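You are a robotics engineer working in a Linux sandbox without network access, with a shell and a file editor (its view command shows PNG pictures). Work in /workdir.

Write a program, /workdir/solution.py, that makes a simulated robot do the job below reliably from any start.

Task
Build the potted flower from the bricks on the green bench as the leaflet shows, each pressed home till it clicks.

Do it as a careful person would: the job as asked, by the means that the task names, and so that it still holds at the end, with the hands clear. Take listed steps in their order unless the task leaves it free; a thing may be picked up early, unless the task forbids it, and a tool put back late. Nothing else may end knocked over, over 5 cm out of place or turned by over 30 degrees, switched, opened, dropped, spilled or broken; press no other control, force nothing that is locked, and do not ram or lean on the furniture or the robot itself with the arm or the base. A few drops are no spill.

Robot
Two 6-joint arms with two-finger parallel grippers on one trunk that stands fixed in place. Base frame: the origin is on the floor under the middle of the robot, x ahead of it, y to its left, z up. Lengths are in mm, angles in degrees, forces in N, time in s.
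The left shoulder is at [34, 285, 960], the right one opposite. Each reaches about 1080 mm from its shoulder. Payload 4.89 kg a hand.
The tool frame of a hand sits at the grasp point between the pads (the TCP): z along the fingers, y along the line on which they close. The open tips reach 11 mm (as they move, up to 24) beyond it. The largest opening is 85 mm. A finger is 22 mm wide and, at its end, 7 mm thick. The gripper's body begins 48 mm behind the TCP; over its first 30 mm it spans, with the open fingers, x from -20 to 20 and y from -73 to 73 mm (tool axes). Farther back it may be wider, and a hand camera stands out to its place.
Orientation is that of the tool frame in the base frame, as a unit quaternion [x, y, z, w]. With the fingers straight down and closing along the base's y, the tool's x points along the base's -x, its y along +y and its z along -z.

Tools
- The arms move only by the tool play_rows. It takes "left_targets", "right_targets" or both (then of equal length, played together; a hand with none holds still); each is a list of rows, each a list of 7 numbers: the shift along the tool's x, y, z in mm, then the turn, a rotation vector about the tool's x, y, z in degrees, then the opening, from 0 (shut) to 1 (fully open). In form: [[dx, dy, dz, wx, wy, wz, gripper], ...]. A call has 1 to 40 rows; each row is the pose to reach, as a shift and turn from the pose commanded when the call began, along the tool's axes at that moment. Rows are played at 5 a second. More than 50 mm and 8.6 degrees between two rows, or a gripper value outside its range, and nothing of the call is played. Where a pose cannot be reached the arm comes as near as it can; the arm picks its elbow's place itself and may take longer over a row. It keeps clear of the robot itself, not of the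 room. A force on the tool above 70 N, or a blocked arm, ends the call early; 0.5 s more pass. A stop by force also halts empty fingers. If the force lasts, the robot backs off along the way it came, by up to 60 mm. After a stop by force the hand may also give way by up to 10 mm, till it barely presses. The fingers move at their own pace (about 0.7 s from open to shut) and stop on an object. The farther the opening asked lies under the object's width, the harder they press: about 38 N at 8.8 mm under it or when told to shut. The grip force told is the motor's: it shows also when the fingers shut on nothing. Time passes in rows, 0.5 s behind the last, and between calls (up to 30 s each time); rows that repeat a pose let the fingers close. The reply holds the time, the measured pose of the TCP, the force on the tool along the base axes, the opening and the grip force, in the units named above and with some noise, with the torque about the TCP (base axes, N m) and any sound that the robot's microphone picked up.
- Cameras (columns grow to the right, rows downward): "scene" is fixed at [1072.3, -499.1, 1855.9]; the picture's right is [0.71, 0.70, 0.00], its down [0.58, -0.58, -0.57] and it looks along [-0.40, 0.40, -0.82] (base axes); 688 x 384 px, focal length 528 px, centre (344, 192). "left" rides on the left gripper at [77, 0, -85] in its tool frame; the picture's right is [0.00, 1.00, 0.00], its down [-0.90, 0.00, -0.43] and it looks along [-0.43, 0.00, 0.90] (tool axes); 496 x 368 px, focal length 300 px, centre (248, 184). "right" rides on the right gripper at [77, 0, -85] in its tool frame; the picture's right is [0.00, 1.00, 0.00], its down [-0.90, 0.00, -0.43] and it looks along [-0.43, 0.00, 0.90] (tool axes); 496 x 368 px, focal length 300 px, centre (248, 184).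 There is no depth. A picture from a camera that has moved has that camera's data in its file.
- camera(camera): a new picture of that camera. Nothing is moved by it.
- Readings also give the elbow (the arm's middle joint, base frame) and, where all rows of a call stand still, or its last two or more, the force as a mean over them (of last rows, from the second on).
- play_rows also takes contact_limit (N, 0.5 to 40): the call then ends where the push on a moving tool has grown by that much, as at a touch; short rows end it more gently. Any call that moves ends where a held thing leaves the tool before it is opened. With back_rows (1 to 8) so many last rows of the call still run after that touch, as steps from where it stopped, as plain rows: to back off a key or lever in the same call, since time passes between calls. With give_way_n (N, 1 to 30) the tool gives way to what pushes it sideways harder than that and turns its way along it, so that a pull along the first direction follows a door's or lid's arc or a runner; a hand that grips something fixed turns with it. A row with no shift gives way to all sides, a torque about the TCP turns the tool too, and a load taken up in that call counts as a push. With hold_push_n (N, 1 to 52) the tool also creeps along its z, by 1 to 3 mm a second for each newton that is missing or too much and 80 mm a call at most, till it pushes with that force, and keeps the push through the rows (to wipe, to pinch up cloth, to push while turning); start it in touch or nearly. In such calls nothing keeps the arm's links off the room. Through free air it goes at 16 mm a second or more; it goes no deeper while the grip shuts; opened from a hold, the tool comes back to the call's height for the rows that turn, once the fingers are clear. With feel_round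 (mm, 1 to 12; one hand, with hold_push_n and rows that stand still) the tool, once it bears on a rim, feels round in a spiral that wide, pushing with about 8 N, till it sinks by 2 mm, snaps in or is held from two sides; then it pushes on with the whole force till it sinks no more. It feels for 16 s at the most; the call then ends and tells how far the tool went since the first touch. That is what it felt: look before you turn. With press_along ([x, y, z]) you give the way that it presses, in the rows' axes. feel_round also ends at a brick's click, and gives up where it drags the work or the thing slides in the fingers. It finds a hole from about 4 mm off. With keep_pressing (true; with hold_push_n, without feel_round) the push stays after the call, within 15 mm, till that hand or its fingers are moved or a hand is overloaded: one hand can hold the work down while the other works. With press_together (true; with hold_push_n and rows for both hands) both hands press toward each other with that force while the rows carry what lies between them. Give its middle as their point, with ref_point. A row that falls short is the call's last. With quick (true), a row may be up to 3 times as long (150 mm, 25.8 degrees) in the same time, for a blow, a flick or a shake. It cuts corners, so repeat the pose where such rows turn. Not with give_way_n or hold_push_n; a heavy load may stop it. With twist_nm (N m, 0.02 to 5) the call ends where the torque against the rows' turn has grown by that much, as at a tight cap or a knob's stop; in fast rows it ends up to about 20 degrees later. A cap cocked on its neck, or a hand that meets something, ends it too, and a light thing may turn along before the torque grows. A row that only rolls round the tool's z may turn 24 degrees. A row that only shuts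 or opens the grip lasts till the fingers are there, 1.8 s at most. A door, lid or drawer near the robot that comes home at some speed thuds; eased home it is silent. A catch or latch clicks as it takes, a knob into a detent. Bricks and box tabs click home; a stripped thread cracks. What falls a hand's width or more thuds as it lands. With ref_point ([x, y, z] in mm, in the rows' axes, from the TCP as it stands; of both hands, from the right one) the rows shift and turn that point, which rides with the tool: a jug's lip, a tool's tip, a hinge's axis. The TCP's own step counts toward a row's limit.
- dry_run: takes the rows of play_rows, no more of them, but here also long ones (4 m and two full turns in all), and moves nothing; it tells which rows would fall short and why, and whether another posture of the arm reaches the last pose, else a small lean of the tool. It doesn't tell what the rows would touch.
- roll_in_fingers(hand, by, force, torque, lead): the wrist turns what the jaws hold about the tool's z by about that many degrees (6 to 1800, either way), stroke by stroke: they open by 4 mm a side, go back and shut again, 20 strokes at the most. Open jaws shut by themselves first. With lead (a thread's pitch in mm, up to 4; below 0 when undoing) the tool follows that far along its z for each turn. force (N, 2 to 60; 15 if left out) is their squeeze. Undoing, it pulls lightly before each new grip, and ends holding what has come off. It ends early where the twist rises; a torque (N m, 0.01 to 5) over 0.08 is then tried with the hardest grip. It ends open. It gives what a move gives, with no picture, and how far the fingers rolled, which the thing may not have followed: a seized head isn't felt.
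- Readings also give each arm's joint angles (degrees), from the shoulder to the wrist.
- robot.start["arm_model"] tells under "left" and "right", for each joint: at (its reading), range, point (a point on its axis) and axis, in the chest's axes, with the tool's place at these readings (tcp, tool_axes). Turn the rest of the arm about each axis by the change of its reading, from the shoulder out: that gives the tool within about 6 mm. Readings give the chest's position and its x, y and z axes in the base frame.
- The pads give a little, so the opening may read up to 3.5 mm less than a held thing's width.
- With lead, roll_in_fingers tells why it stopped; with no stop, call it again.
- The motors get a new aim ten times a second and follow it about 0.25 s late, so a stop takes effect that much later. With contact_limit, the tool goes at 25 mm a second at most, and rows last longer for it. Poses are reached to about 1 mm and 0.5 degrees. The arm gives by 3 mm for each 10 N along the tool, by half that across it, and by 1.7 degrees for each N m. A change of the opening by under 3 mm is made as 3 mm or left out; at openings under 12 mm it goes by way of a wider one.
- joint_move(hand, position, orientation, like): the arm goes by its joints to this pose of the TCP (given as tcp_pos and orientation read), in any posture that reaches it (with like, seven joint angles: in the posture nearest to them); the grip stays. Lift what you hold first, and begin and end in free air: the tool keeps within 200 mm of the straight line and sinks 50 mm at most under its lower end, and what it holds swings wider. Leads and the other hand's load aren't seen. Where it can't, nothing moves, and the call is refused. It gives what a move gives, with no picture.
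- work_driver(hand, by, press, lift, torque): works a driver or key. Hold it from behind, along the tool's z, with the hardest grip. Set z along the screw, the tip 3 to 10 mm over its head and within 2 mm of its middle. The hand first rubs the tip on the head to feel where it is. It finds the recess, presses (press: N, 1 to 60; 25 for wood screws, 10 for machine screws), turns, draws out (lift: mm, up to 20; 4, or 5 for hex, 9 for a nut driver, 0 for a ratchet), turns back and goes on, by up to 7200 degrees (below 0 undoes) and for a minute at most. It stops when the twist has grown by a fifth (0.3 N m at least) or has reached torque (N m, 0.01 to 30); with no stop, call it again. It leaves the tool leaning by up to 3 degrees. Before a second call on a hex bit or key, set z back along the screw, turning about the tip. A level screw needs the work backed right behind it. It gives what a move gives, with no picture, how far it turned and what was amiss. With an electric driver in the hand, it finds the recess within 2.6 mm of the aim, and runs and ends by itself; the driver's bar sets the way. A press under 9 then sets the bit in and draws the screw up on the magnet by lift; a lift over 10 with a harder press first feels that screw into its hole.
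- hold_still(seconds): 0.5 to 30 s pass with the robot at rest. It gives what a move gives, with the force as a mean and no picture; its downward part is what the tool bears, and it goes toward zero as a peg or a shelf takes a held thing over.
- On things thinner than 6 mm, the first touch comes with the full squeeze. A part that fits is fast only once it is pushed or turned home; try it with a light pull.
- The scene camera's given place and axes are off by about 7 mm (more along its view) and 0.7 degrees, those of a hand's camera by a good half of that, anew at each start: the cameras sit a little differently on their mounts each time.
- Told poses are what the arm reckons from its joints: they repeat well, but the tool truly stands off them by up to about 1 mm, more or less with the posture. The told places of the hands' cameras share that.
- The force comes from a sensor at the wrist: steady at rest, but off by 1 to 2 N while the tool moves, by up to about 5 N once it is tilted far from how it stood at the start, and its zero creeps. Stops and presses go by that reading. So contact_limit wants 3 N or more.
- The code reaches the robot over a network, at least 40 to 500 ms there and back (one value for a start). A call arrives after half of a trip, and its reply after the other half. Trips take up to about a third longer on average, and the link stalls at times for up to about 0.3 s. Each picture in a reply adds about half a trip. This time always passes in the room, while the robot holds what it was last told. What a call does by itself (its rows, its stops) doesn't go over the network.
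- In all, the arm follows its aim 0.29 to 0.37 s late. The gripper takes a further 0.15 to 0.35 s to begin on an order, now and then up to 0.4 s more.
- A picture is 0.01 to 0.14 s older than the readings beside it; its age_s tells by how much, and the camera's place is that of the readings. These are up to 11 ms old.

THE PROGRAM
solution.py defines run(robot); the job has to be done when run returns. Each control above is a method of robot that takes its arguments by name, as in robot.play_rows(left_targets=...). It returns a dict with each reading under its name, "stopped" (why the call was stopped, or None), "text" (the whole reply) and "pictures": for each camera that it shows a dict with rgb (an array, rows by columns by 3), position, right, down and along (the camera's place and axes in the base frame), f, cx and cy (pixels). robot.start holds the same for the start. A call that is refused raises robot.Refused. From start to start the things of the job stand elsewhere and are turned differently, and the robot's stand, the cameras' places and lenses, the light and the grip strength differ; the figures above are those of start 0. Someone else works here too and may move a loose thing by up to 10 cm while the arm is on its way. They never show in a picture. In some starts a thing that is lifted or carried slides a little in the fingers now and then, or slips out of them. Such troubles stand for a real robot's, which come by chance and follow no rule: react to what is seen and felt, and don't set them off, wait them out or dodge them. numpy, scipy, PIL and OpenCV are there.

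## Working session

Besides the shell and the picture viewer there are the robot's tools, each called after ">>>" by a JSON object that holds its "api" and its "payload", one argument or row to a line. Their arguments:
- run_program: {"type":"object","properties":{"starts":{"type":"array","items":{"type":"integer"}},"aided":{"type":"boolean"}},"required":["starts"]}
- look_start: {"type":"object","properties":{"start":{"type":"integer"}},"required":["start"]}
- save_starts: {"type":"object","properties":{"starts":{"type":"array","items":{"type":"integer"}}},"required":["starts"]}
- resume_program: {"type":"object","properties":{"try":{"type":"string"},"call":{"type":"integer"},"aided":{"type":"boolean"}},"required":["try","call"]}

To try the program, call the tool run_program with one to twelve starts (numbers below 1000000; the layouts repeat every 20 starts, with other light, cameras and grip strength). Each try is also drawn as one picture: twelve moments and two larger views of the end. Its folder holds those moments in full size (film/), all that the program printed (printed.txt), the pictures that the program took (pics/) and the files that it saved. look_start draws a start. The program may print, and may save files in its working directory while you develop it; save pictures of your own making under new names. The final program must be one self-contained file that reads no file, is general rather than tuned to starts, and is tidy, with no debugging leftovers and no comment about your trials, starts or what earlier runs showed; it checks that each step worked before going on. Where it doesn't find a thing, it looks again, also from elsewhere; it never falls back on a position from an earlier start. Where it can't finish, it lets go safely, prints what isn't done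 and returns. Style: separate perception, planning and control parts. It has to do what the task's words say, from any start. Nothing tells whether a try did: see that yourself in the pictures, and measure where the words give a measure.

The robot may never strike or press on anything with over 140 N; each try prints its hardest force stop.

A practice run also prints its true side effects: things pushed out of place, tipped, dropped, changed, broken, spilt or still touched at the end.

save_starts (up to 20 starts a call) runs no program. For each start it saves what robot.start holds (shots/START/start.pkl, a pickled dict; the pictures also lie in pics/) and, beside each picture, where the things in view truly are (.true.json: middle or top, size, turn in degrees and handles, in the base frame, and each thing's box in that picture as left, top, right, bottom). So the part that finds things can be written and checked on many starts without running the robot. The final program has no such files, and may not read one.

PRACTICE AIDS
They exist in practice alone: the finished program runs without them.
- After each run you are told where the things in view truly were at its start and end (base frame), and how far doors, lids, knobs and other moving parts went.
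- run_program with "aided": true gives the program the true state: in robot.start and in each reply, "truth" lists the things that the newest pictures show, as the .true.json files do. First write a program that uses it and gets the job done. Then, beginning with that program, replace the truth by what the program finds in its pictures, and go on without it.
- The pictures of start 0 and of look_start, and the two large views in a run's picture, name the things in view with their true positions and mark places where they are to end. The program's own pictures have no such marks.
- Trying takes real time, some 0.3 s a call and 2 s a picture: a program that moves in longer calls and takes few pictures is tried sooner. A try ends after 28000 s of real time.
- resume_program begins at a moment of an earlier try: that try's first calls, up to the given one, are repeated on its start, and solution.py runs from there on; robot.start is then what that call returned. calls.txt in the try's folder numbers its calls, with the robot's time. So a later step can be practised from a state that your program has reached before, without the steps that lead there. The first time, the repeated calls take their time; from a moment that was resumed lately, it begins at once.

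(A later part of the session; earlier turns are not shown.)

>>> {"api": "run_program", "payload": {
  "starts": [0,2,7,19],
  "aided": true
}}

```text
start 0: the program ran to its end; ended at 128 s after 42 calls; force stops 0; side effects: none; picture: runs/009_start0/film.png
truly, at the start (base frame, mm): blue base plate middle [598.0, -29.0, 745.0], turned 171.0 degrees; orange two-by-four brick middle [569.0, 161.0, 752.0], turned -108.0 degrees; orange two-by-four brick middle [248.0, 155.0, 752.0], turned -85.0 degrees; orange two-by-four brick middle [636.0, 95.0, 752.0], turned 97.0 degrees; orange two-by-four brick middle [468.0, -115.0, 752.0], turned 131.0 degrees; black two-by-four building plate middle [650.0, -147.0, 745.0], turned 79.0 degrees; green two-by-two brick middle [358.0, -36.0, 752.0], turned 169.0 degrees; green two-by-six building plate middle [320.0, 111.0, 745.0], turned 61.0 degrees; green two-by-two brick middle [485.0, 57.0, 752.0], turned -179.0 degrees; red two-by-four brick middle [739.0, -33.0, 752.0], turned -75.0 degrees; yellow two-by-two brick middle [464.0, 0.0, 752.0], turned -8.0 degrees; red two-by-two brick middle [404.0, 107.0, 752.0], turned 178.0 degrees; red two-by-two brick middle [773.0, 81.0, 752.0], turned -105.0 degrees; red two-by-four brick middle [707.0, 124.0, 752.0], turned 77.0 degrees; white two-by-two building tile middle [783.0, -138.0, 743.0], turned -135.0 degrees; brick leaflet middle [529.0, 321.0, 873.0], turned 0.0 degrees
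truly, at the end (base frame, mm): blue base plate middle [598.0, -29.0, 745.0], turned 171.0 degrees; orange two-by-four brick middle [569.0, 161.0, 752.0], turned -108.0 degrees; orange two-by-four brick middle [248.0, 155.0, 752.0], turned -85.0 degrees; orange two-by-four brick middle [636.0, 95.0, 752.0], turned 97.0 degrees; orange two-by-four brick middle [468.0, -115.0, 752.0], turned 131.0 degrees; black two-by-four building plate middle [650.0, -147.0, 745.0], turned 79.0 degrees; black two-by-four building plate middle [371.0, -128.0, 745.0], turned -107.0 degrees; green two-by-two brick middle [358.0, -36.0, 752.0], turned 169.0 degrees; green two-by-six building plate middle [320.0, 111.0, 745.0], turned 61.0 degrees; green two-by-two brick middle [485.0, 57.0, 752.0], turned -179.0 degrees; red two-by-four brick middle [739.0, -33.0, 752.0], turned -75.0 degrees; yellow two-by-two brick middle [464.0, 0.0, 752.0], turned -8.0 degrees; red two-by-two brick middle [404.0, 107.0, 752.0], turned 178.0 degrees; red two-by-two brick middle [773.0, 81.0, 752.0], turned -105.0 degrees; red two-by-four brick middle [707.0, 124.0, 752.0], turned 77.0 degrees; white two-by-two building tile middle [783.0, -138.0, 743.0], turned -135.0 degrees
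Not finished: the right arm fell short of its goal. Still to be set in: orange 2x4 brick (step 2), orange 2x4 brick (step 2), orange 2x4 brick (step 3), orange 2x4 brick (step 3), black 2x4 plate (step 4), black 2x4 plate (step 4), green 2x2 brick (step 5), green 2x6 plate (step 6), green 2x2 brick (step 7), red 2x4 brick (step 8), yellow 2x2 brick (step 9), red 2x2 brick (step 9), red 2x2 brick (step 9), red 2x4 brick (step 10), white 2x2 tile (step 11).

start 2: the program ran to its end; ended at 2229 s after 668 calls; force stops 0; side effects: none; picture: runs/009_start2/film.png
truly, at the start (base frame, mm): blue base plate middle [627.0, 77.0, 745.0], turned -82.0 degrees; orange two-by-four brick middle [953.0, 219.0, 752.0], turned 71.0 degrees; orange two-by-four brick middle [421.0, -34.0, 752.0], turned -176.0 degrees; orange two-by-four brick middle [786.0, 39.0, 752.0], turned -49.0 degrees; orange two-by-four brick middle [779.0, -55.0, 752.0], turned -38.0 degrees; black two-by-four building plate middle [779.0, 217.0, 745.0], turned 73.0 degrees; black two-by-four building plate middle [588.0, 205.0, 745.0], turned -114.0 degrees; green two-by-two brick middle [519.0, 242.0, 752.0], turned -75.0 degrees; green two-by-six building plate middle [537.0, -12.0, 745.0], turned -93.0 degrees; green two-by-two brick middle [974.0, 134.0, 752.0], turned 12.0 degrees; red two-by-four brick middle [888.0, 68.0, 752.0], turned 166.0 degrees; yellow two-by-two brick middle [742.0, 129.0, 752.0], turned 111.0 degrees; red two-by-two brick middle [440.0, 112.0, 752.0], turned -73.0 degrees; red two-by-two brick middle [702.0, 212.0, 752.0], turned -30.0 degrees; red two-by-four brick middle [1050.0, -38.0, 752.0], turned -159.0 degrees; white two-by-two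 building tile middle [908.0, 128.0, 743.0], turned -86.0 degrees
truly, at the end (base frame, mm): blue base plate middle [625.0, 78.0, 745.0], turned -83.0 degrees; orange two-by-four brick middle [907.0, 218.0, 752.0], turned 57.0 degrees; orange two-by-four brick middle [627.0, 62.0, 758.0], turned -173.0 degrees; orange two-by-four brick middle [623.0, 94.0, 758.0], turned 7.0 degrees; orange two-by-four brick middle [779.0, -52.0, 752.0], turned -38.0 degrees; black two-by-four building plate middle [496.0, 165.0, 745.0], turned -127.0 degrees; black two-by-four building plate middle [588.0, 205.0, 745.0], turned -114.0 degrees; green two-by-two brick middle [519.0, 242.0, 752.0], turned -75.0 degrees; green two-by-six building plate middle [537.0, -12.0, 745.0], turned -93.0 degrees; green two-by-two brick middle [974.0, 134.0, 752.0], turned 12.0 degrees; red two-by-four brick middle [686.0, 58.0, 757.0], turned -96.0 degrees; yellow two-by-two brick middle [742.0, 129.0, 752.0], turned 111.0 degrees; red two-by-two brick middle [440.0, 112.0, 752.0], turned -73.0 degrees; red two-by-two brick middle [702.0, 212.0, 752.0], turned -30.0 degrees; red two-by-four brick middle [1050.0, -38.0, 752.0], turned -159.0 degrees; white two-by-two building tile middle [840.0, -15.0, 743.0], turned 27.0 degrees
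t 4.7 end [0.1 0.4 1.2] held [ 0.7  0.1 30.3]
Step 2: the orange 2x4 brick is pressed home. True 0.97 0.83
Moving the green 2x2 brick to where it is easier to take. right (55, 0, 0) [974. 136. 750.] [704. -70. 763.]
Trying again: the fingers did not reach the bench beside the green 2x2 brick.
Moving the green 2x2 brick to where it is easier to take. right (55, 0, 0) [975. 136. 750.] [704. -70. 763.]
Trying again: the fingers did not reach the bench beside the green 2x2 brick.
Moving the green 2x2 brick to where it is easier to take. right (55, 0, 0) [974. 136. 750.] [704. -70. 763.]
Trying again: the fingers did not reach the bench beside the green 2x2 brick.
Moving the green 2x2 brick to where it is easier to take. right (55, 0, 0) [974. 135. 750.] [704. -70. 763.]
Trying again: the fingers did not reach the bench beside the green 2x2 brick.
Trying again: there is no clear way to the next place.
   try 0 first 3.3 end [0.2 0.4 0.1] held [ 0.2  0.1 24.7]
Step 2: the orange 2x4 brick is pressed home. True 0.98 1.00
Moving the red 2x4 brick to where it is easier to take. right (0, 0, 0) [691.  59. 750.] [780.  60. 764.]
Trying again: the red 2x4 brick is not where it was.
Trying again: there is no clear way to the next place.
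Moving the green 2x2 brick to where it is easier to take. right (55, 0, 0) [974. 135. 750.] [786.  74. 763.]
Trying again: the fingers did not reach the bench beside the green 2x2 brick.
Moving the green 2x2 brick to where it is easier to take. right (55, 0, 0) [974. 136. 750.] [786.  74. 763.]
Trying again: the fingers did not reach the bench beside the green 2x2 brick.
Moving the green 2x2 brick to where it is easier to take. right (55, 0, 0) [974. 136. 750.] [786.  74. 763.]
Trying again: the fingers did not reach the bench beside the green 2x2 brick.
Trying again: there is no clear way to the next place.
Trying again: there is no clear way to the next place.
Trying again: there is no clear way to the next place.
Trying again: there is no clear way to the next place.
Trying again: there is no clear way to the next place.
Not finished: the orange 2x4 brick of step 3 could not be set in. Still to be set in: orange 2x4 brick (step 3), orange 2x4 brick (step 3), black 2x4 plate (step 4), black 2x4 plate (step 4), green 2x2 brick (step 5), green 2x6 plate (step 6), green 2x2 brick (step 7), red 2x4 brick (step 8), yellow 2x2 brick (step 9), red 2x2 brick (step 9), red 2x2 brick (step 9), red 2x4 brick (step 10), white 2x2 tile (step 11).

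start 7: the program ran to its end; ended at 2315 s after 844 calls; force stops 0; side effects: none; picture: runs/009_start7/film.png
truly, at the start (base frame, mm): blue base plate middle [584.0, -98.0, 745.0], turned -89.0 degrees; orange two-by-four brick middle [668.0, 64.0, 752.0], turned 85.0 degrees; orange two-by-four brick middle [416.0, -63.0, 752.0], turned 170.0 degrees; orange two-by-four brick middle [698.0, -84.0, 752.0], turned -150.0 degrees; orange two-by-four brick middle [334.0, 28.0, 752.0], turned 117.0 degrees; black two-by-four building plate middle [481.0, 13.0, 745.0], turned -87.0 degrees; black two-by-four building plate middle [396.0, -143.0, 745.0], turned 131.0 degrees; green two-by-two brick middle [420.0, -6.0, 752.0], turned 160.0 degrees; green two-by-six building plate middle [533.0, 147.0, 745.0], turned -171.0 degrees; green two-by-two brick middle [492.0, -164.0, 752.0], turned -141.0 degrees; red two-by-four brick middle [959.0, -115.0, 752.0], turned 12.0 degrees; yellow two-by-two brick middle [296.0, 109.0, 752.0], turned 136.0 degrees; red two-by-two brick middle [402.0, 99.0, 752.0], turned -27.0 degrees; red two-by-two brick middle [917.0, 90.0, 752.0], turned 69.0 degrees; red two-by-four brick middle [779.0, -61.0, 752.0], turned 87.0 degrees; white two-by-two building tile middle [608.0, 22.0, 743.0], turned 38.0 degrees
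truly, at the end (base frame, mm): blue base plate middle [582.0, -102.0, 745.0], turned -89.0 degrees; orange two-by-four brick middle [566.0, -103.0, 777.0], turned 91.0 degrees; orange two-by-four brick middle [598.0, -102.0, 777.0], turned 91.0 degrees; orange two-by-four brick middle [583.0, -118.0, 758.0], turned -179.0 degrees; orange two-by-four brick middle [582.0, -86.0, 758.0], turned -179.0 degrees; black two-by-four building plate middle [582.0, -86.0, 790.0], turned 1.0 degrees; black two-by-four building plate middle [583.0, -118.0, 790.0], turned -179.0 degrees; green two-by-two brick middle [582.0, -102.0, 829.0], turned 91.0 degrees; green two-by-six building plate middle [582.0, -102.0, 816.0], turned -179.0 degrees; green two-by-two brick middle [582.0, -102.0, 803.0], turned -179.0 degrees; red two-by-four brick middle [583.0, -102.0, 886.0], turned 1.0 degrees; yellow two-by-two brick middle [583.0, -102.0, 867.0], turned 91.0 degrees; red two-by-two brick middle [615.0, -102.0, 867.0], turned -89.0 degrees; red two-by-two brick middle [551.0, -103.0, 867.0], turned 91.0 degrees; red two-by-four brick middle [583.0, -102.0, 848.0], turned 1.0 degrees; white two-by-two building tile middle [583.0, -102.0, 897.0], turned 1.0 degrees
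ing the red 2x2 brick to where it is easier to take. right (25, 0, 0) [915.  90. 748.] [814.  23. 767.]
Moving the red 2x4 brick to where it is easier to take. right (-15, 0, 0) [ 957. -115.  748.] [ 880. -122.  768.]
   try 0 first 3.4 end [-0.1 -0.3  0.3] held [-0.  -0.1 29.7]
Step 2: the orange 2x4 brick is pressed home. True 0.94 0.83
   try 0 first 3.1 end [ 0.3 -0.4 -0.3] held [ 0.4  0.1 24.5]
Step 2: the orange 2x4 brick is pressed home. True 0.90 1.00
Moving the yellow 2x2 brick to where it is easier to take. right (-30, 0, 0) [296. 104. 753.] [312. 110. 765.]
Trying again: the right arm fell short of its goal.
Moving the yellow 2x2 brick to where it is easier to take. right (-30, 0, 0) [298. 108. 753.] [312. 110. 765.]
Trying again: the yellow 2x2 brick is not where it was.
   try 0 first 3.9 end [ 0.5 -0.4  0.8] held [ 0.1 -0.  30. ]
Step 3: the orange 2x4 brick is pressed home. True 0.90 0.83
   try 0 first 2.9 end [ 0.4  0.2 -0. ] held [-0.7  0.  25.6]
Step 3: the orange 2x4 brick is pressed home. True 0.91 1.00
   try 0 first 3.0 end [ 0.   0.3 -2.8] held [-0.7  0.  20.9]
Step 4: the black 2x4 plate is pressed home. True 0.79 1.00
   try 0 first 2.9 end [-0.  -0.2 -2.3] held [-0.7  0.  20.3]
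Step 4: the black 2x4 plate is pressed home. True 0.82 1.00
   try 0 first 3.3 end [-0.5  0.   0.5] held [ 0.3  0.1 29.9]
Step 5: the green 2x2 brick is pressed home. True 0.91 1.00
   try 0 first 3.1 end [ 0.4 -0.1  0.5] held [-0.1  0.1 24.3]
Step 6: the green 2x6 plate is pressed home. True 0.92 0.88
Trying again: there is no clear way to the next place.
   try 0 first 3.4 end [ 0.5 -0.2  0.5] held [ 0.3 -0.1 30. ]
Step 7: the green 2x2 brick is pressed home. True 0.83 1.00
   try 0 first 4.6 end [ 0.6 -0.2  0.7] held [ 0.3  0.  30. ]
Step 8: the red 2x4 brick is pressed home. True 0.94 0.75
   try 0 first 3.1 end [0.5 0.  0.1] held [-0.   0.1 30. ]
Step 9: the yellow 2x2 brick is pressed home. True 0.93 0.75
   try 0 first 2.5 end [ 0.1 -0.2  0.2] held [ 0.1 -0.  29.9]
Step 9: the red 2x2 brick is pressed home. True 0.88 1.00
   try 0 first 1.4 end [ 0.1  0.2 -1. ] held [-1.2  0.1 31.2]
Step 9: the red 2x2 brick is pressed home. True 0.95 1.00
   try 0 first 5.3 end [ 0.5 -0.5  4.8] FAILED
   try 1 first 3.6 end [1.  0.1 0.3] held [-0.  -0.  30.2]
Step 10: the red 2x4 brick is pressed home. True 0.82 1.00
   try 0 first 3.6 end [-0.5  0.2  0.1] held [ 0.3  0.1 24.2]
Step 11: the white 2x2 tile is pressed home. True 0.83 1.00
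The potted flower is built.

start 19: the program ran to its end; ended at 937 s after 295 calls; force stops 0; side effects: none; picture: runs/009_start19/film.png
truly, at the start (base frame, mm): blue base plate middle [704.0, 116.0, 745.0], turned 180.0 degrees; orange two-by-four brick middle [927.0, 319.0, 752.0], turned -163.0 degrees; orange two-by-four brick middle [356.0, -29.0, 752.0], turned -29.0 degrees; orange two-by-four brick middle [664.0, 228.0, 752.0], turned 13.0 degrees; orange two-by-four brick middle [392.0, 79.0, 752.0], turned -143.0 degrees; black two-by-four building plate middle [578.0, 198.0, 745.0], turned 25.0 degrees; black two-by-four building plate middle [666.0, -3.0, 745.0], turned 135.0 degrees; green two-by-two brick middle [558.0, 73.0, 752.0], turned 152.0 degrees; green two-by-six building plate middle [396.0, 188.0, 745.0], turned -99.0 degrees; green two-by-two brick middle [575.0, -34.0, 752.0], turned 57.0 degrees; red two-by-four brick middle [880.0, 48.0, 752.0], turned 27.0 degrees; yellow two-by-two brick middle [488.0, -19.0, 752.0], turned 28.0 degrees; red two-by-two brick middle [473.0, 91.0, 752.0], turned -177.0 degrees; red two-by-two brick middle [767.0, 31.0, 752.0], turned -75.0 degrees; red two-by-four brick middle [840.0, -48.0, 752.0], turned 108.0 degrees; white two-by-two building tile middle [833.0, 153.0, 743.0], turned -78.0 degrees
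truly, at the end (base frame, mm): blue base plate middle [704.0, 116.0, 745.0], turned 180.0 degrees; orange two-by-four brick middle [933.0, 322.0, 752.0], turned -170.0 degrees; orange two-by-four brick middle [704.0, 132.0, 758.0], turned 0.0 degrees; orange two-by-four brick middle [688.0, 116.0, 777.0], turned 90.0 degrees; orange two-by-four brick middle [704.0, 100.0, 758.0], turned 180.0 degrees; black two-by-four building plate middle [578.0, 198.0, 745.0], turned 25.0 degrees; black two-by-four building plate middle [666.0, -3.0, 745.0], turned 135.0 degrees; green two-by-two brick middle [516.0, 142.0, 752.0], turned 104.0 degrees; green two-by-six building plate middle [396.0, 188.0, 745.0], turned -99.0 degrees; green two-by-two brick middle [575.0, -34.0, 752.0], turned 57.0 degrees; red two-by-four brick middle [569.0, 45.0, 752.0], turned 42.0 degrees; yellow two-by-two brick middle [488.0, -19.0, 752.0], turned 28.0 degrees; red two-by-two brick middle [473.0, 91.0, 752.0], turned -177.0 degrees; red two-by-two brick middle [767.0, 31.0, 752.0], turned -75.0 degrees; red two-by-four brick middle [840.0, -48.0, 752.0], turned 108.0 degrees; white two-by-two building tile middle [780.0, -30.0, 743.0], turned 118.0 degrees
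 the white 2x2 tile to where it is easier to take. right (15, 0, 0) [833. 155. 743.] [785. -27. 766.]
Moving the red 2x4 brick to where it is easier to take. right (-15, 0, 0) [880.  47. 749.] [566.  41. 769.]
Moving the orange 2x4 brick to where it is easier to take. left (25, -12, 0) [927. 317. 749.] [546. 253. 762.]
Trying again: the fingers did not close on the orange 2x4 brick.
Moving the orange 2x4 brick to where it is easier to take. left (25, -12, 0) [929. 319. 749.] [558. 249. 762.]
Trying again: the fingers did not close on the orange 2x4 brick.
Moving the orange 2x4 brick to where it is easier to take. left (25, -12, 0) [929. 319. 749.] [546. 253. 762.]
Trying again: the fingers did not close on the orange 2x4 brick.
Moving the orange 2x4 brick to where it is easier to take. left (25, -12, 0) [932. 321. 749.] [558. 249. 762.]
Trying again: the fingers did not close on the orange 2x4 brick.
Moving the orange 2x4 brick to where it is easier to take. left (25, -12, 0) [934. 322. 749.] [558. 249. 762.]
Trying again: the fingers did not close on the orange 2x4 brick.
   try 0 first 2.7 end [ 0.   0.3 -0.6] held [-0.8 -0.2 29.7]
Step 2: the orange 2x4 brick is pressed home. True 0.96 0.83
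Moving the orange 2x4 brick to where it is easier to take. left (-30, -12, 0) [935. 321. 749.] [553. 248. 762.]
Trying again: the orange 2x4 brick is not where it was.
   try 0 first 3.1 end [-0.2 -0.6 -0.5] held [-0.4 -0.2 26.4]
Step 2: the orange 2x4 brick is pressed home. True 0.99 1.00
   try 0 first 3.4 end [ 0.  -0.4  0.5] held [ 0.  -0.2 30. ]
Step 3: the orange 2x4 brick is pressed home. True 0.93 0.83
Trying again: no orange 2x4 brick can be taken.
Trying again: no orange 2x4 brick can be taken.
Trying again: no orange 2x4 brick can be taken.
Trying again: no orange 2x4 brick can be taken.
Trying again: no orange 2x4 brick can be taken.
Trying again: no orange 2x4 brick can be taken.
Trying again: no orange 2x4 brick can be taken.
Trying again: no orange 2x4 brick can be taken.
Trying again: no orange 2x4 brick can be taken.
Trying again: no orange 2x4 brick can be taken.
Not finished: the orange 2x4 brick of step 3 could not be set in. Still to be set in: orange 2x4 brick (step 3), black 2x4 plate (step 4), black 2x4 plate (step 4), green 2x2 brick (step 5), green 2x6 plate (step 6), green 2x2 brick (step 7), red 2x4 brick (step 8), yellow 2x2 brick (step 9), red 2x2 brick (step 9), red 2x2 brick (step 9), red 2x4 brick (step 10), white 2x2 tile (step 11).
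```

```bash
cd /workdir; ls; wc -l src/*; cat src/a_model.py
```

```text
dev
pics
runs
shots
solution.py
src
start0
  225 src/a_model.py
  362 src/b_see.py
   57 src/b_see2.py
  286 src/b_see3.py
  329 src/c_plan.py
  100 src/d_control.py
  348 src/e_job.py
 1707 total
"""Builds the potted flower of the brick leaflet.

The file has five parts: what is known beforehand (bricks, leaflet, robot), perception, planning,
control, and the job itself. Lengths are in mm, angles in degrees, forces in N; a pose is a 4 x 4 matrix.
"""
from collections import namedtuple
from dataclasses import dataclass
from functools import cached_property, lru_cache
from itertools import islice

import cv2
import numpy as np
from scipy.optimize import least_squares
from scipy.spatial.transform import Rotation

# ======================================================================================================
# What is known beforehand
# ======================================================================================================

PITCH, PLAY = 16.0, 0.2
BRICK, PLATE = 19.2, 6.4
STUD_HEIGHT, STUD_RADIUS, STUD_BORE, BEVEL = 4.2, 4.65, 2.85, 0.15
USUAL_BENCH_HEIGHT = 740.0


class Kind(namedtuple("Kind", "colour long wide height studded")):
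    """A sort of part. Its frame sits in the middle of its underside, x along its length, z up."""

    @property
    def size(self):
        return np.array([self.long * PITCH - PLAY, self.wide * PITCH - PLAY, self.height])

    @property
    def top(self):
        return self.height + STUD_HEIGHT * self.studded

    @property
    def studs(self):
        grid = [((i - (self.long - 1) / 2) * PITCH, (j - (self.wide - 1) / 2) * PITCH)
                for i in range(self.long) for j in range(self.wide)]
        return np.array(grid if self.studded else []).reshape(-1, 2)

    @property
    def symmetry(self):
        """The smallest turn about its upright that leaves it looking the same."""
        return 90 if self.long == self.wide else 180

    def __str__(self):
        sort = "brick" if self.height == BRICK else "plate" if self.studded else "tile"
        return f"{self.colour} {self.wide}x{self.long} {sort}"


BASE = Kind("blue", 6, 6, PLATE, True)
POT = Kind("orange", 4, 2, BRICK, True)
SOIL = Kind("black", 4, 2, PLATE, True)
STEM = Kind("green", 2, 2, BRICK, True)
LEAVES = Kind("green", 6, 2, PLATE, True)
LONG_PETAL = Kind("red", 4, 2, BRICK, True)
SHORT_PETAL = Kind("red", 2, 2, BRICK, True)
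HEART = Kind("yellow", 2, 2, BRICK, True)
CAP = Kind("white", 2, 2, PLATE, False)

# The leaflet's steps 2 to 11, layer on layer over the base plate: (kind, x, y in studs, turn).
LAYERS = (
    ((POT, 0, -1, 0), (POT, 0, 1, 0)),
    ((POT, -1, 0, 90), (POT, 1, 0, 90)),
    ((SOIL, 0, -1, 0), (SOIL, 0, 1, 0)),
    ((STEM, 0, 0, 0),),
    ((LEAVES, 0, 0, 0),),
    ((STEM, 0, 0, 0),),
    ((LONG_PETAL, 0, 0, 0),),
    ((HEART, 0, 0, 0), (SHORT_PETAL, -2, 0, 0), (SHORT_PETAL, 2, 0, 0)),
    ((LONG_PETAL, 0, 0, 0),),
    ((CAP, 0, 0, 0),),
)

LEAFLET_WIDTH, LEAFLET_HEIGHT, LEAFLET_DEPTH, LEAFLET_LEAN = 420.0, 297.0, 193.0, 27.0

ARM_FOOT = {"right": np.array([60.0, -420.0, 960.0]), "left": np.array([60.0, 420.0, 960.0])}
ARM_INWARD = {"right": 1.0, "left": -1.0}
UPPER_ARM, FOREARM, WRIST_ASIDE, WRIST_AHEAD, WRIST_TO_TCP = 425.0, 392.0, 136.0, 100.0, 242.0
FULL_OPENING, FINGER_WIDTH = 85.0, 22.0
CORNERS = np.array([(x, y, z) for x in (-1, 1) for y in (-1, 1) for z in (-1, 1)])
CAMERA_MOUNT = np.array([[0, -0.90251, -0.43067, 76.9], [1, 0, 0, 0], [0, -0.43067, 0.90251, -84.3], [0, 0, 0, 1]])


def tip_reach(opening):
    """How far the fingertips stand beyond the TCP: they swing on links as they close."""
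    return np.sqrt(57.5 ** 2 - (opening / 2 - 5.5) ** 2) - 33.1


def pose(position=(0, 0, 0), turn=(0, 0, 0)):
    """A pose from a position and a rotation vector."""
    result = np.eye(4)
    result[:3, :3] = Rotation.from_rotvec(turn, degrees=True).as_matrix()
    result[:3, 3] = position
    return result


def level_pose(x, y, z, yaw):
    return pose((x, y, z), (0, 0, yaw))


def shifted(start, shift):
    """The same pose, moved along the base axes."""
    return pose(shift) @ start


def inverse(frame):
    return np.linalg.inv(frame)


def carry(frame, points):
    return np.asarray(points) @ frame[:3, :3].T + frame[:3, 3]


def heading(vector):
    return np.degrees(np.arctan2(vector[1], vector[0]))


def wrap(angle, period=360.0):
    return (angle + period / 2) % period - period / 2


def distance(first, second):
    return np.linalg.norm(first[:3, 3] - second[:3, 3])


def turn_between(first, second):
    return np.degrees(Rotation.from_matrix(first[:3, :3].T @ second[:3, :3]).magnitude())


def tool_pose(position, yaw, tilt=0.0):
    """Fingers down, turned by yaw, then tilted about their closing line; a positive tilt lifts the camera."""
    return level_pose(*position, yaw) @ pose(turn=(0, 180 + tilt, 0))


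def yaw_and_tilt(tool):
    yaw = heading(tool[:3, 1]) - 90
    return yaw, np.degrees(np.arctan2(tool[2, 0], -tool[2, 2]))


@lru_cache(maxsize=None)
def hand_balls(opening):
    """Balls (x, y, z, radius in the tool frame) that cover the fingers, and those that cover the rest."""
    half, tip = opening / 2, tip_reach(opening)
    fingers = [(x, side * (half + radius), tip - back, radius) for side in (-1, 1)
               for back, radius in ((3.5, 3.5), (9, 4), (15, 5), (22, 6), (30, 7))
               for x in np.linspace(radius - 11, 11 - radius, 4)]
    joint, knuckle = np.array([half + 22, tip - 51]), np.array([59, -80])
    body = [(x, side * y, z, 10) for side in (-1, 1) for x in (-9, 9)
            for y, z in [(half + 11, tip - 40)] + [joint + (knuckle - joint) * t for t in (0, 0.33, 0.66, 1)]]
    body += [(0, y, -70, 22) for y in (-36, -12, 12, 36)] + [(0, 0, -100, 39), (50, 0, -105, 20)]
    body += [(84, y, -97, 27) for y in (-10, 10)]
    return np.array(fingers), np.array(body, float)


def leaflet_boxes(foot, margin):
    """The leaning board and the prop behind it; their frame is in the middle of the board's lower edge."""
    board = foot @ pose(turn=(-LEAFLET_LEAN, 0, 0)) @ pose((0, 2, LEAFLET_HEIGHT / 2))
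    prop = foot @ pose((0, LEAFLET_DEPTH - 55, 75))
    return [(board, np.array([LEAFLET_WIDTH / 2, 2, LEAFLET_HEIGHT / 2]) + margin),
            (prop, np.array([LEAFLET_WIDTH / 2, 55, 75]) + margin)]


def corners_of(box):
    frame, half = box
    return carry(frame, CORNERS * half)


Slot = namedtuple("Slot", "step kind place")


def leaflet_slots():
    """Where each part belongs in the base plate's frame, in building order."""
    slots, floor = [], BASE.height
    for step, layer in enumerate(LAYERS, start=2):
        slots += [Slot(step, kind, level_pose(x * PITCH, y * PITCH, floor, turn)) for kind, x, y, turn in layer]
        floor += layer[0][0].height
    return slots


SLOTS = leaflet_slots()
KINDS = tuple(dict.fromkeys(slot.kind for slot in SLOTS))


@dataclass(eq=False)
class Part:
    kind: Kind
    pose: np.ndarray

    @property
    def middle(self):
        return carry(self.pose, (0, 0, self.kind.height / 2))

    @property
    def upright(self):
        return self.pose[2, 2] > 0.99

    @property
    def box(self):
        """Its bounds with the studs, as (pose of the middle, half sizes)."""
        half = np.append(self.kind.size[:2], self.kind.top) / 2
        return self.pose @ pose((0, 0, half[2])), half


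def resting(kind, turn, spot, yaw):
    """A part that lies on a level top, its middle over the spot, after a turn from upright."""
    part = Part(kind, level_pose(0, 0, 0, yaw) @ pose(turn=turn))
    lowest = corners_of(part.box)[:, 2].min()
    return Part(kind, shifted(part.pose, np.asarray(spot) - (*part.middle[:2], lowest)))


def moved(parts, frame):
    return [Part(part.kind, frame @ part.pose) for part in parts]


def assembly(base_pose, count):
    """The base plate with the first so many parts on it."""
    return [Part(BASE, base_pose)] + [Part(slot.kind, base_pose @ slot.place) for slot in SLOTS[:count]]


class Trouble(Exception):
    """A step that did not work out; the job decides what to try next."""
```

```bash
cd /workdir; cat src/c_plan.py
```

```text
# ======================================================================================================
# Planning
# ======================================================================================================

ROW_SHIFT, ROW_TURN = 40.0, 7.5
ROLL_LIMIT = 172.0
TRAVEL_MARGIN, ARM_MARGIN, TIP_CLEARANCE, OPENING_SPARE = 8.0, 3.0, 0.8, 12.0
LOOK_HEIGHT, LIFT = 55.0, 30.0
BUILDER, EASY_REACH = "right", 880.0


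def arm_links(side, tools):
    """For a stack of tool poses: whether the arm reaches them, its heading, and balls that cover it."""
    foot, inward = ARM_FOOT[side], ARM_INWARD[side]
    approach = tools[:, :3, 2]
    wrist = tools[:, :3, 3] - WRIST_TO_TCP * approach - foot
    spread = np.maximum(np.hypot(wrist[:, 0], wrist[:, 1]), WRIST_ASIDE + 1)
    azimuth = np.arctan2(wrist[:, 1], wrist[:, 0]) - inward * np.arcsin(WRIST_ASIDE / spread)
    out = np.stack([np.cos(azimuth), np.sin(azimuth), 0 * azimuth], 1)
    across = np.stack([-np.sin(azimuth), np.cos(azimuth), 0 * azimuth], 1)
    ahead = np.cross(approach, across)
    ahead /= np.maximum(np.linalg.norm(ahead, axis=1, keepdims=True), 1e-6)
    aside = inward * across
    knuckle = wrist - WRIST_AHEAD * ahead
    forearm_end = knuckle - WRIST_ASIDE * aside
    span = np.linalg.norm(forearm_end, axis=1)
    rise = np.arctan2(forearm_end[:, 2], np.sum(forearm_end * out, 1))
    rise += np.arccos(np.clip((UPPER_ARM ** 2 + span ** 2 - FOREARM ** 2) / (2 * UPPER_ARM * span), -1, 1))
    elbow = UPPER_ARM * (out * np.cos(rise)[:, None] + np.outer(np.sin(rise), (0, 0, 1)))
    roll = np.degrees(np.arctan2(np.sum(tools[:, :3, 1] * ahead, 1), np.sum(tools[:, :3, 1] * across, 1)))
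    reached = ((span < UPPER_ARM + FOREARM - 3) & (span > 150) & (np.abs(roll) < ROLL_LIMIT)
               & (np.abs(np.sum(approach * across, 1)) < 0.93))
    links = ((138 * aside, elbow + 138 * aside, 56, 11), (elbow, elbow + 160 * aside, 60, 4),
             (elbow, forearm_end, 46, 12), (forearm_end - 15 * aside, knuckle, 45, 5),
             (knuckle - 15 * ahead, wrist, 44, 4), (wrist - 20 * approach, wrist + 125 * approach, 42, 6))
    centres = [a + (b - a) * t for a, b, _, count in links for t in np.linspace(0, 1, count)]
    radii = [radius for _, _, radius, count in links for _ in range(count)]
    return reached, np.degrees(azimuth), np.stack(centres, 1) + foot, np.array(radii, float)


def part_balls(held):
    """Balls in the tool frame that cover a held part."""
    half = held.kind.size[:2] / 2 - 3
    grid = [(x, y, z) for x in np.linspace(-1, 1, 2 * held.kind.long + 1) * half[0]
            for y in np.linspace(-1, 1, 3) * half[1] for z in (3.0, held.kind.top - 3)]
    return np.c_[carry(held.pose, grid), np.full(len(grid), 3.0)]


def place_balls(tools, balls):
    return np.einsum("nij,mj->nmi", tools[:, :3, :3], balls[:, :3]) + tools[:, None, :3, 3]


def box_gaps(centres, radii, boxes):
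    """Per pose, the least gap between its balls and any of the boxes."""
    gaps = np.full(len(centres), 1e3)
    for frame, half in boxes:
        outside = np.abs((centres - frame[:3, 3]) @ frame[:3, :3]) - half
        distance = np.linalg.norm(np.maximum(outside, 0), axis=2) + np.minimum(outside.max(2), 0)
        gaps = np.minimum(gaps, (distance - radii).min(1))
    return gaps


def glide(side, start, goal, shift=ROW_SHIFT, turn=ROW_TURN):
    """Poses on the way from start to goal, one for each row, turning the way the wrist allows."""
    azimuths = arm_links(side, np.stack([start, goal]))[1]
    angles = np.array([yaw_and_tilt(start), yaw_and_tilt(goal)])
    angles[:, 0] = azimuths + wrap(angles[:, 0] - azimuths)
    way, swing = goal[:3, 3] - start[:3, 3], angles[1] - angles[0]
    count = max(1, int(np.ceil(max(np.linalg.norm(way) / shift, np.linalg.norm(swing) / turn))))
    shares = np.array([1.0]) if count == 1 else np.append((np.arange(count) + 0.5) / count, 1)
    return [tool_pose(start[:3, 3] + way * t, *(angles[0] + swing * t)) for t in shares[:-1]] + [goal]


class Room:
    """What an arm has to keep clear of: the bench, the leaflet, the plant and the loose parts but one."""

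    def __init__(self, top, without=None, built=None):
        plant = top.plant if built is None else assembly(top.base, built)
        self.bench = top.height
        self.boxes = top.fixtures + [part.box for part in plant + top.loose if part is not without]

    def gaps(self, side, tools, opening, held=None):
        """Per tool pose: the gap left by the fingers and what they hold, and that of the rest of the arm."""
        tools = np.asarray(tools)
        reached, _, centres, radii = arm_links(side, tools)
        fingers, body = hand_balls(round(opening))
        if held is not None:
            fingers = np.vstack([fingers, part_balls(held)])
        centres = np.concatenate([centres, place_balls(tools, body)], 1)
        radii = np.concatenate([radii, body[:, 3]])
        arm_gap = np.minimum(box_gaps(centres, radii, self.boxes), (centres[..., 2] - radii).min(1) - self.bench)
        finger_gap = box_gaps(place_balls(tools, fingers), fingers[:, 3], self.boxes)
        return finger_gap, np.where(reached, arm_gap, -1e3)

    def gap(self, side, tools, opening, held=None):
        return np.minimum(*self.gaps(side, tools, opening, held))

    def gap_from_above(self, side, tools, opening, held=None):
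        """Per tool pose: the least gap on the last stretch of the way down to it."""
        stack = [shifted(tool, (0, 0, height)) for height in (0, 20, LOOK_HEIGHT) for tool in tools]
        fingers, arm = self.gaps(side, stack, opening, held)
        return np.minimum(fingers, arm - ARM_MARGIN).reshape(3, -1).min(0)

    def route(self, side, start, goal, opening, held=None):
        """The lowest clear way from start to goal as a list of row poses, or None."""
        ends = self.gap(side, [start, goal], opening, held)
        if ends[1] < 0:
            return None
        needed = min(TRAVEL_MARGIN, ends.min() - 0.5)
        lowest = max(start[2, 3], goal[2, 3])
        for height in lowest + np.array([0, 25, 50, 80, 120, 170, 230, 300]):
            for pull in (0.0, 0.1, 0.25):
                over = [shifted(end, np.append(pull * (ARM_FOOT[side] - end[:3, 3])[:2], height - end[2, 3]))
                        for end in (start, goal)]
                corners = [start, *over, goal]
                legs = [(a, b) for a, b in zip(corners, corners[1:]) if not np.allclose(a, b, atol=1e-3)]
                fine = [tool for a, b in legs for tool in glide(side, a, b, 15.0)] or [goal]
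                if self.gap(side, fine, opening, held).min() >= needed:
                    return [tool for a, b in legs for tool in glide(side, a, b)] or [goal]
        return None


def parking_pose(side):
    return tool_pose((280, -560 * ARM_INWARD[side], 1250), -30 * ARM_INWARD[side])


def facing_yaw(side, spot):
    """The tool's yaw that has the camera on the near side and the wrist in the middle of its range."""
    return heading(np.asarray(spot)[:2] - ARM_FOOT[side][:2])


def vantages(top, start, visited, lowest):
    """Poses of the builder's hand, best first by how much of interest its camera would newly see."""
    interest = top.interest.ravel()
    chosen = np.argsort(-interest)[:2000]
    tools = np.array([tool_pose((x, y, z), facing_yaw(BUILDER, (x, y)) + yaw)
                      for x in range(200, 1000, 75) for y in range(-975, 600, 75)
                      for z in np.maximum(lowest, top.height + np.array([190, 280])) for yaw in (-90, -30, 30, 90, 160)])
    tools = tools[arm_links(BUILDER, tools)[0]]
    for earlier in visited:
        tools = tools[(np.linalg.norm(tools[:, :3, 3] - earlier[:3, 3], axis=1) > 120) | (tools[:, :3, 0] @ earlier[:3, 0] < 0.7)]
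    points = np.float32(top.cells.reshape(-1, 3)[chosen])
    gains = np.concatenate([well_seen(np.float32(batch @ CAMERA_MOUNT), points) @ interest[chosen]
                            for batch in np.array_split(tools, 10)])
    effort = 1 + np.linalg.norm(tools[:, :3, 3] - start[:3, 3], axis=1) / 2500 + (1 - tools[:, :3, 0] @ start[:3, 0]) / 8
    return tools[np.argsort(-gains / effort)[:200]]


def calibration_poses(top):
    """Close views of the base plate that differ in turn, height, offset and tilt."""
    middle = top.base[:3, 3]
    for yaw, ahead, aside, height, tilt in ((-100, 40, 25, 100, 0), (-45, 0, 0, 65, 0), (-20, 75, -55, 160, 0),
                                            (0, 15, 0, 90, 20), (45, 20, 0, 70, 0), (90, 50, -20, 95, 0),
                                            (145, 10, 0, 75, 0)):
        frame = level_pose(*middle, facing_yaw(BUILDER, middle) + yaw)
        yield tool_pose(carry(frame, (ahead, aside, height)), heading(frame[:3, 0]), tilt)


Grasp = namedtuple("Grasp", "side part tool width opening style")


def grips(part, bench, tilt=0.0, skew=0.0, slide=0.0):
    """Tool poses that have the part between the fingers by two opposite walls, each with the width.

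    The tool may tilt about the closing line, stand askew to the walls and slide along them.
    """
    height = corners_of(part.box)[:, 2].max() - bench
    tip_height = max(TIP_CLEARANCE + FINGER_WIDTH / 2 * abs(np.sin(np.radians(tilt))), height / 2 - 5.2, height - 28)
    for line, width, length in zip(part.pose[:3, :2].T, part.kind.size[:2], part.kind.size[1::-1]):
        if abs(line[2]) < 0.3 and width < FULL_OPENING - 12 and (slide == 0 or abs(slide) < length / 2 - 10):
            for side in (line, -line):
                tool = tool_pose((0, 0, 0), heading(side) - 90 + skew, tilt)
                tip = part.middle + 3 * tool[:3, 2] + slide * np.cross(side, (0, 0, 1))
                yield shifted(tool, (*tip[:2], bench + tip_height) - tip_reach(width) * tool[:3, 2]), width


def grasps(room, side, part, styles, spare):
    """The grasps in these styles (tilt, skew, slide) that the arm can make, each with the gap that it leaves."""
    found = [Grasp(side, part, tool, width,
                   min(FULL_OPENING, width + spare + part.kind.size[0] * abs(np.sin(np.radians(style[1])))), style)
             for style in styles for tool, width in grips(part, room.bench, *style)]
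    if found:
        found = [grasp for grasp, ok in zip(found, arm_links(side, np.array([g.tool for g in found]))[0]) if ok]
    gaps = [room.gap_from_above(side, [grasp.tool], grasp.opening)[0] for grasp in found]
    return [(grasp, gap) for grasp, gap in zip(found, gaps) if gap > 0.5]


def regrasp(top, grasp):
    """The same grasp on the part as the newest picture shows it, or None if it is no longer about there."""
    again = [grasp._replace(part=part, tool=tool) for part in top.fresh if part.kind == grasp.part.kind
             and abs(part.pose[2, 2] - grasp.part.pose[2, 2]) < 0.1
             for tool, width in grips(part, top.height, *grasp.style)
             if width == grasp.width and distance(tool, grasp.tool) < 12 and turn_between(tool, grasp.tool) < 12]
    if again and Room(top, again[0].part).gap_from_above(grasp.side, [again[0].tool], grasp.opening)[0] > -0.5:
        return again[0]
    return None


def as_held(grasp):
    """The part in the tool frame, once the closing fingers have squared it."""
    tilt, skew, _ = grasp.style
    square = turned(grasp.part.pose @ pose((0, 0, grasp.part.kind.height / 2)), [skew])[0]
    return Part(grasp.part.kind, inverse(grasp.tool) @ square @ pose((0, 0, -grasp.part.kind.height / 2)))


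def seatings(top, number, held, width):
    """The turns of a held part in its slot at which the fingers and the arm stay clear, with the tool's pose and gap."""
    slot, room = SLOTS[number], Room(top, built=number)
    turns = [level_pose(0, 0, 0, angle) for angle in range(0, 360, slot.kind.symmetry)]
    tools = [top.base @ slot.place @ turn @ inverse(held.pose) for turn in turns]
    fingers, _ = room.gaps(BUILDER, tools, width + 1)
    _, arm = room.gaps(BUILDER, tools + [shifted(tool, (0, 0, LOOK_HEIGHT)) for tool in tools], width + OPENING_SPARE)
    return [(turn, tool, gap) for turn, tool, finger_gap, gap in zip(turns, tools, fingers, arm.reshape(2, -1).min(0))
            if finger_gap > -0.5 and gap > ARM_MARGIN]


def is_held_square(held):
    """Whether the part sits so in the fingers that a push along them goes straight through its middle."""
    return -held.pose[2, 2] > np.cos(np.radians(4)) and abs(held.middle[0]) < 6


def neighbour_clearance(top):
    """A small level shift away from a part of the same layer that is already in place."""
    slot, before = SLOTS[top.built], SLOTS[top.built - 1]
    away = top.base[:3, :3] @ slot.place[:3, 3] * (1, 1, 0)
    return 1.5 * away / np.linalg.norm(away) if before.step == slot.step else np.zeros(3)


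def awkwardness(tool, gap):
    """Small where the wrist is near the middle of its range and the arm has room."""
    return abs(wrap(yaw_and_tilt(tool)[0] - facing_yaw(BUILDER, tool[:3, 3]))) / 60 + max(0, 25 - gap) / 5


def direct_grasp(top, part, number, room):
    """The best grasp from straight above that lets the builder set the part in its slot: (cost, grasp) or None."""
    options = []
    if part.upright:
        for grasp, gap in grasps(room, BUILDER, part, [(0, 0, 0)], OPENING_SPARE):
            costs = [awkwardness(tool, room_left) for _, tool, room_left in seatings(top, number, as_held(grasp), grasp.width)]
            if costs:
                options.append((min(costs) + awkwardness(grasp.tool, 25) + max(0, 6 - gap) + (grasp.width > 40), grasp))
    return min(options, key=lambda option: option[0], default=None)


def is_handy(top, part, without):
    """Whether the builder can take the part from straight above, even when the plant has grown up to its slot."""
    numbers = [number for number in range(top.built, len(SLOTS)) if SLOTS[number].kind == part.kind]
    return all(direct_grasp(top, part, number, Room(top, without, number)) for number in numbers[-1:])


def orient_base(top):
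    """Of the two ways that the leaves can point on the square base plate, picks the one with more room to work."""
    def cost(base):
        top.base, total = base, 0.0
        for number, slot in enumerate(SLOTS):
            sample_part = Part(slot.kind, np.eye(4))
            total += min((awkwardness(tool, gap) for grip, width in grips(sample_part, 0.0)
                          for _, tool, gap in seatings(top, number, Part(slot.kind, inverse(grip)), width)), default=100)
        return total

    top.base = min(turned(top.base, (0, 90)), key=cost)


def free_spots(top, radius, near, without=None):
    """Places with bare bench all round, the nearest first."""
    cells = top.cells
    bench = top.bare.copy()
    for part in top.loose:
        bench |= np.linalg.norm(CELLS - part.middle[:2], axis=2) < part.kind.size[0] / 2 + CELL
    inland = cv2.distanceTransform(np.uint8(np.pad(bench, 1)), cv2.DIST_L2, 5)[1:-1, 1:-1] * CELL
    spots = cells[inland > radius + CELL]
    spots = spots[box_gaps(spots[:, None] + (0, 0, 5), radius, Room(top, without).boxes) > 0]
    return spots[np.argsort(np.linalg.norm(spots - near, axis=1))]


def fingertip_height(tool, opening):
    """The height of the fingers' lowest corner."""
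    return tool[2, 3] + tip_reach(opening) * tool[2, 2] - FINGER_WIDTH / 2 * abs(tool[2, 0])


def landing(held, spot, yaw, tilt, width):
    """The tool pose that sets a held part down on the spot, as low as part and fingers allow."""
    tool = tool_pose((0, 0, 0), yaw, tilt)
    part = moved([held], tool)[0]
    lowest = min(corners_of(part.box)[:, 2].min(), fingertip_height(tool, width))
    return shifted(tool, spot - (*part.middle[:2], lowest))


def landings(top, side, held, width, tilt, near, without=None):
    """Tool poses that set a held part down on free bench, the nearest spots first."""
    room = Room(top, without)
    spots = free_spots(top, np.hypot(*held.kind.size[:2]) / 2 + 10, near, without)
    spots = spots[(np.linalg.norm((spots - top.base[:3, 3])[:, :2], axis=1) > 150)
                  & (np.linalg.norm((spots - ARM_FOOT[BUILDER])[:, :2], axis=1) < EASY_REACH)]
    for spot in spots[:600:3]:
        tools = np.array([landing(held, spot, facing_yaw(side, spot) + yaw, tilt, width)
                          for yaw in (0, -45, 45, -90, 90, -135, 135, -160, 160)])
        gaps = room.gap_from_above(side, tools, width + OPENING_SPARE, held)
        yield from tools[gaps > 6][:3]


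def righting_turns(grasp):
    """Turns about the closing line that bring a part's studs up, or nearer to that."""
    up, line = grasp.part.pose[:3, 2], grasp.tool[:3, 1]
    angle = np.degrees(np.arctan2(np.cross(up, (0, 0, 1)) @ line, up[2]))
    if abs(angle) < 135:
        return [round(angle / 90) * 90]
    return [-90, 90] if grasp.part.kind.height == BRICK else [-115, 115]


def plan_transfer(top, part):
    """A grasp and a landing pose that bring a part within the builder's reach or nearer to upright, or None."""
    room = Room(top, part)
    styles = [(tilt, skew, slide) for tilt in (0, 15, 25, 35, 45, 55, 70, -15, -30, -45)
              for skew in ((0, -12, 12, -24, 24) if part.upright else (0,)) for slide in (0, -16, 16, -32, 32)]
    for side in sorted(ARM_FOOT, key=lambda name: name != BUILDER):
        options = grasps(room, side, part, styles, OPENING_SPARE if side == BUILDER else 2 * OPENING_SPARE)
        options.sort(key=lambda option: abs(option[0].style[0]) / 15 + abs(option[0].style[1]) / 6
                     + abs(option[0].style[2]) / 8 + max(0, 10 - option[1]) / 2)
        options = [(grasp, grasp.style[0] + turn) for grasp, _ in options for turn in righting_turns(grasp)]
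        for grasp, tilt in [option for option in options if -48 < option[1] < 72][:6]:
            held, lifted = as_held(grasp), shifted(grasp.tool, (0, 0, LIFT))
            for tool in islice(landings(top, side, held, grasp.width, tilt, part.middle, part), 40):
                landed = moved([held], tool)[0]
                if ((not landed.upright or is_handy(top, landed, part))
                        and room.route(side, lifted, shifted(tool, (0, 0, LIFT)), grasp.width, held)):
                    return grasp, tool
    return None
```

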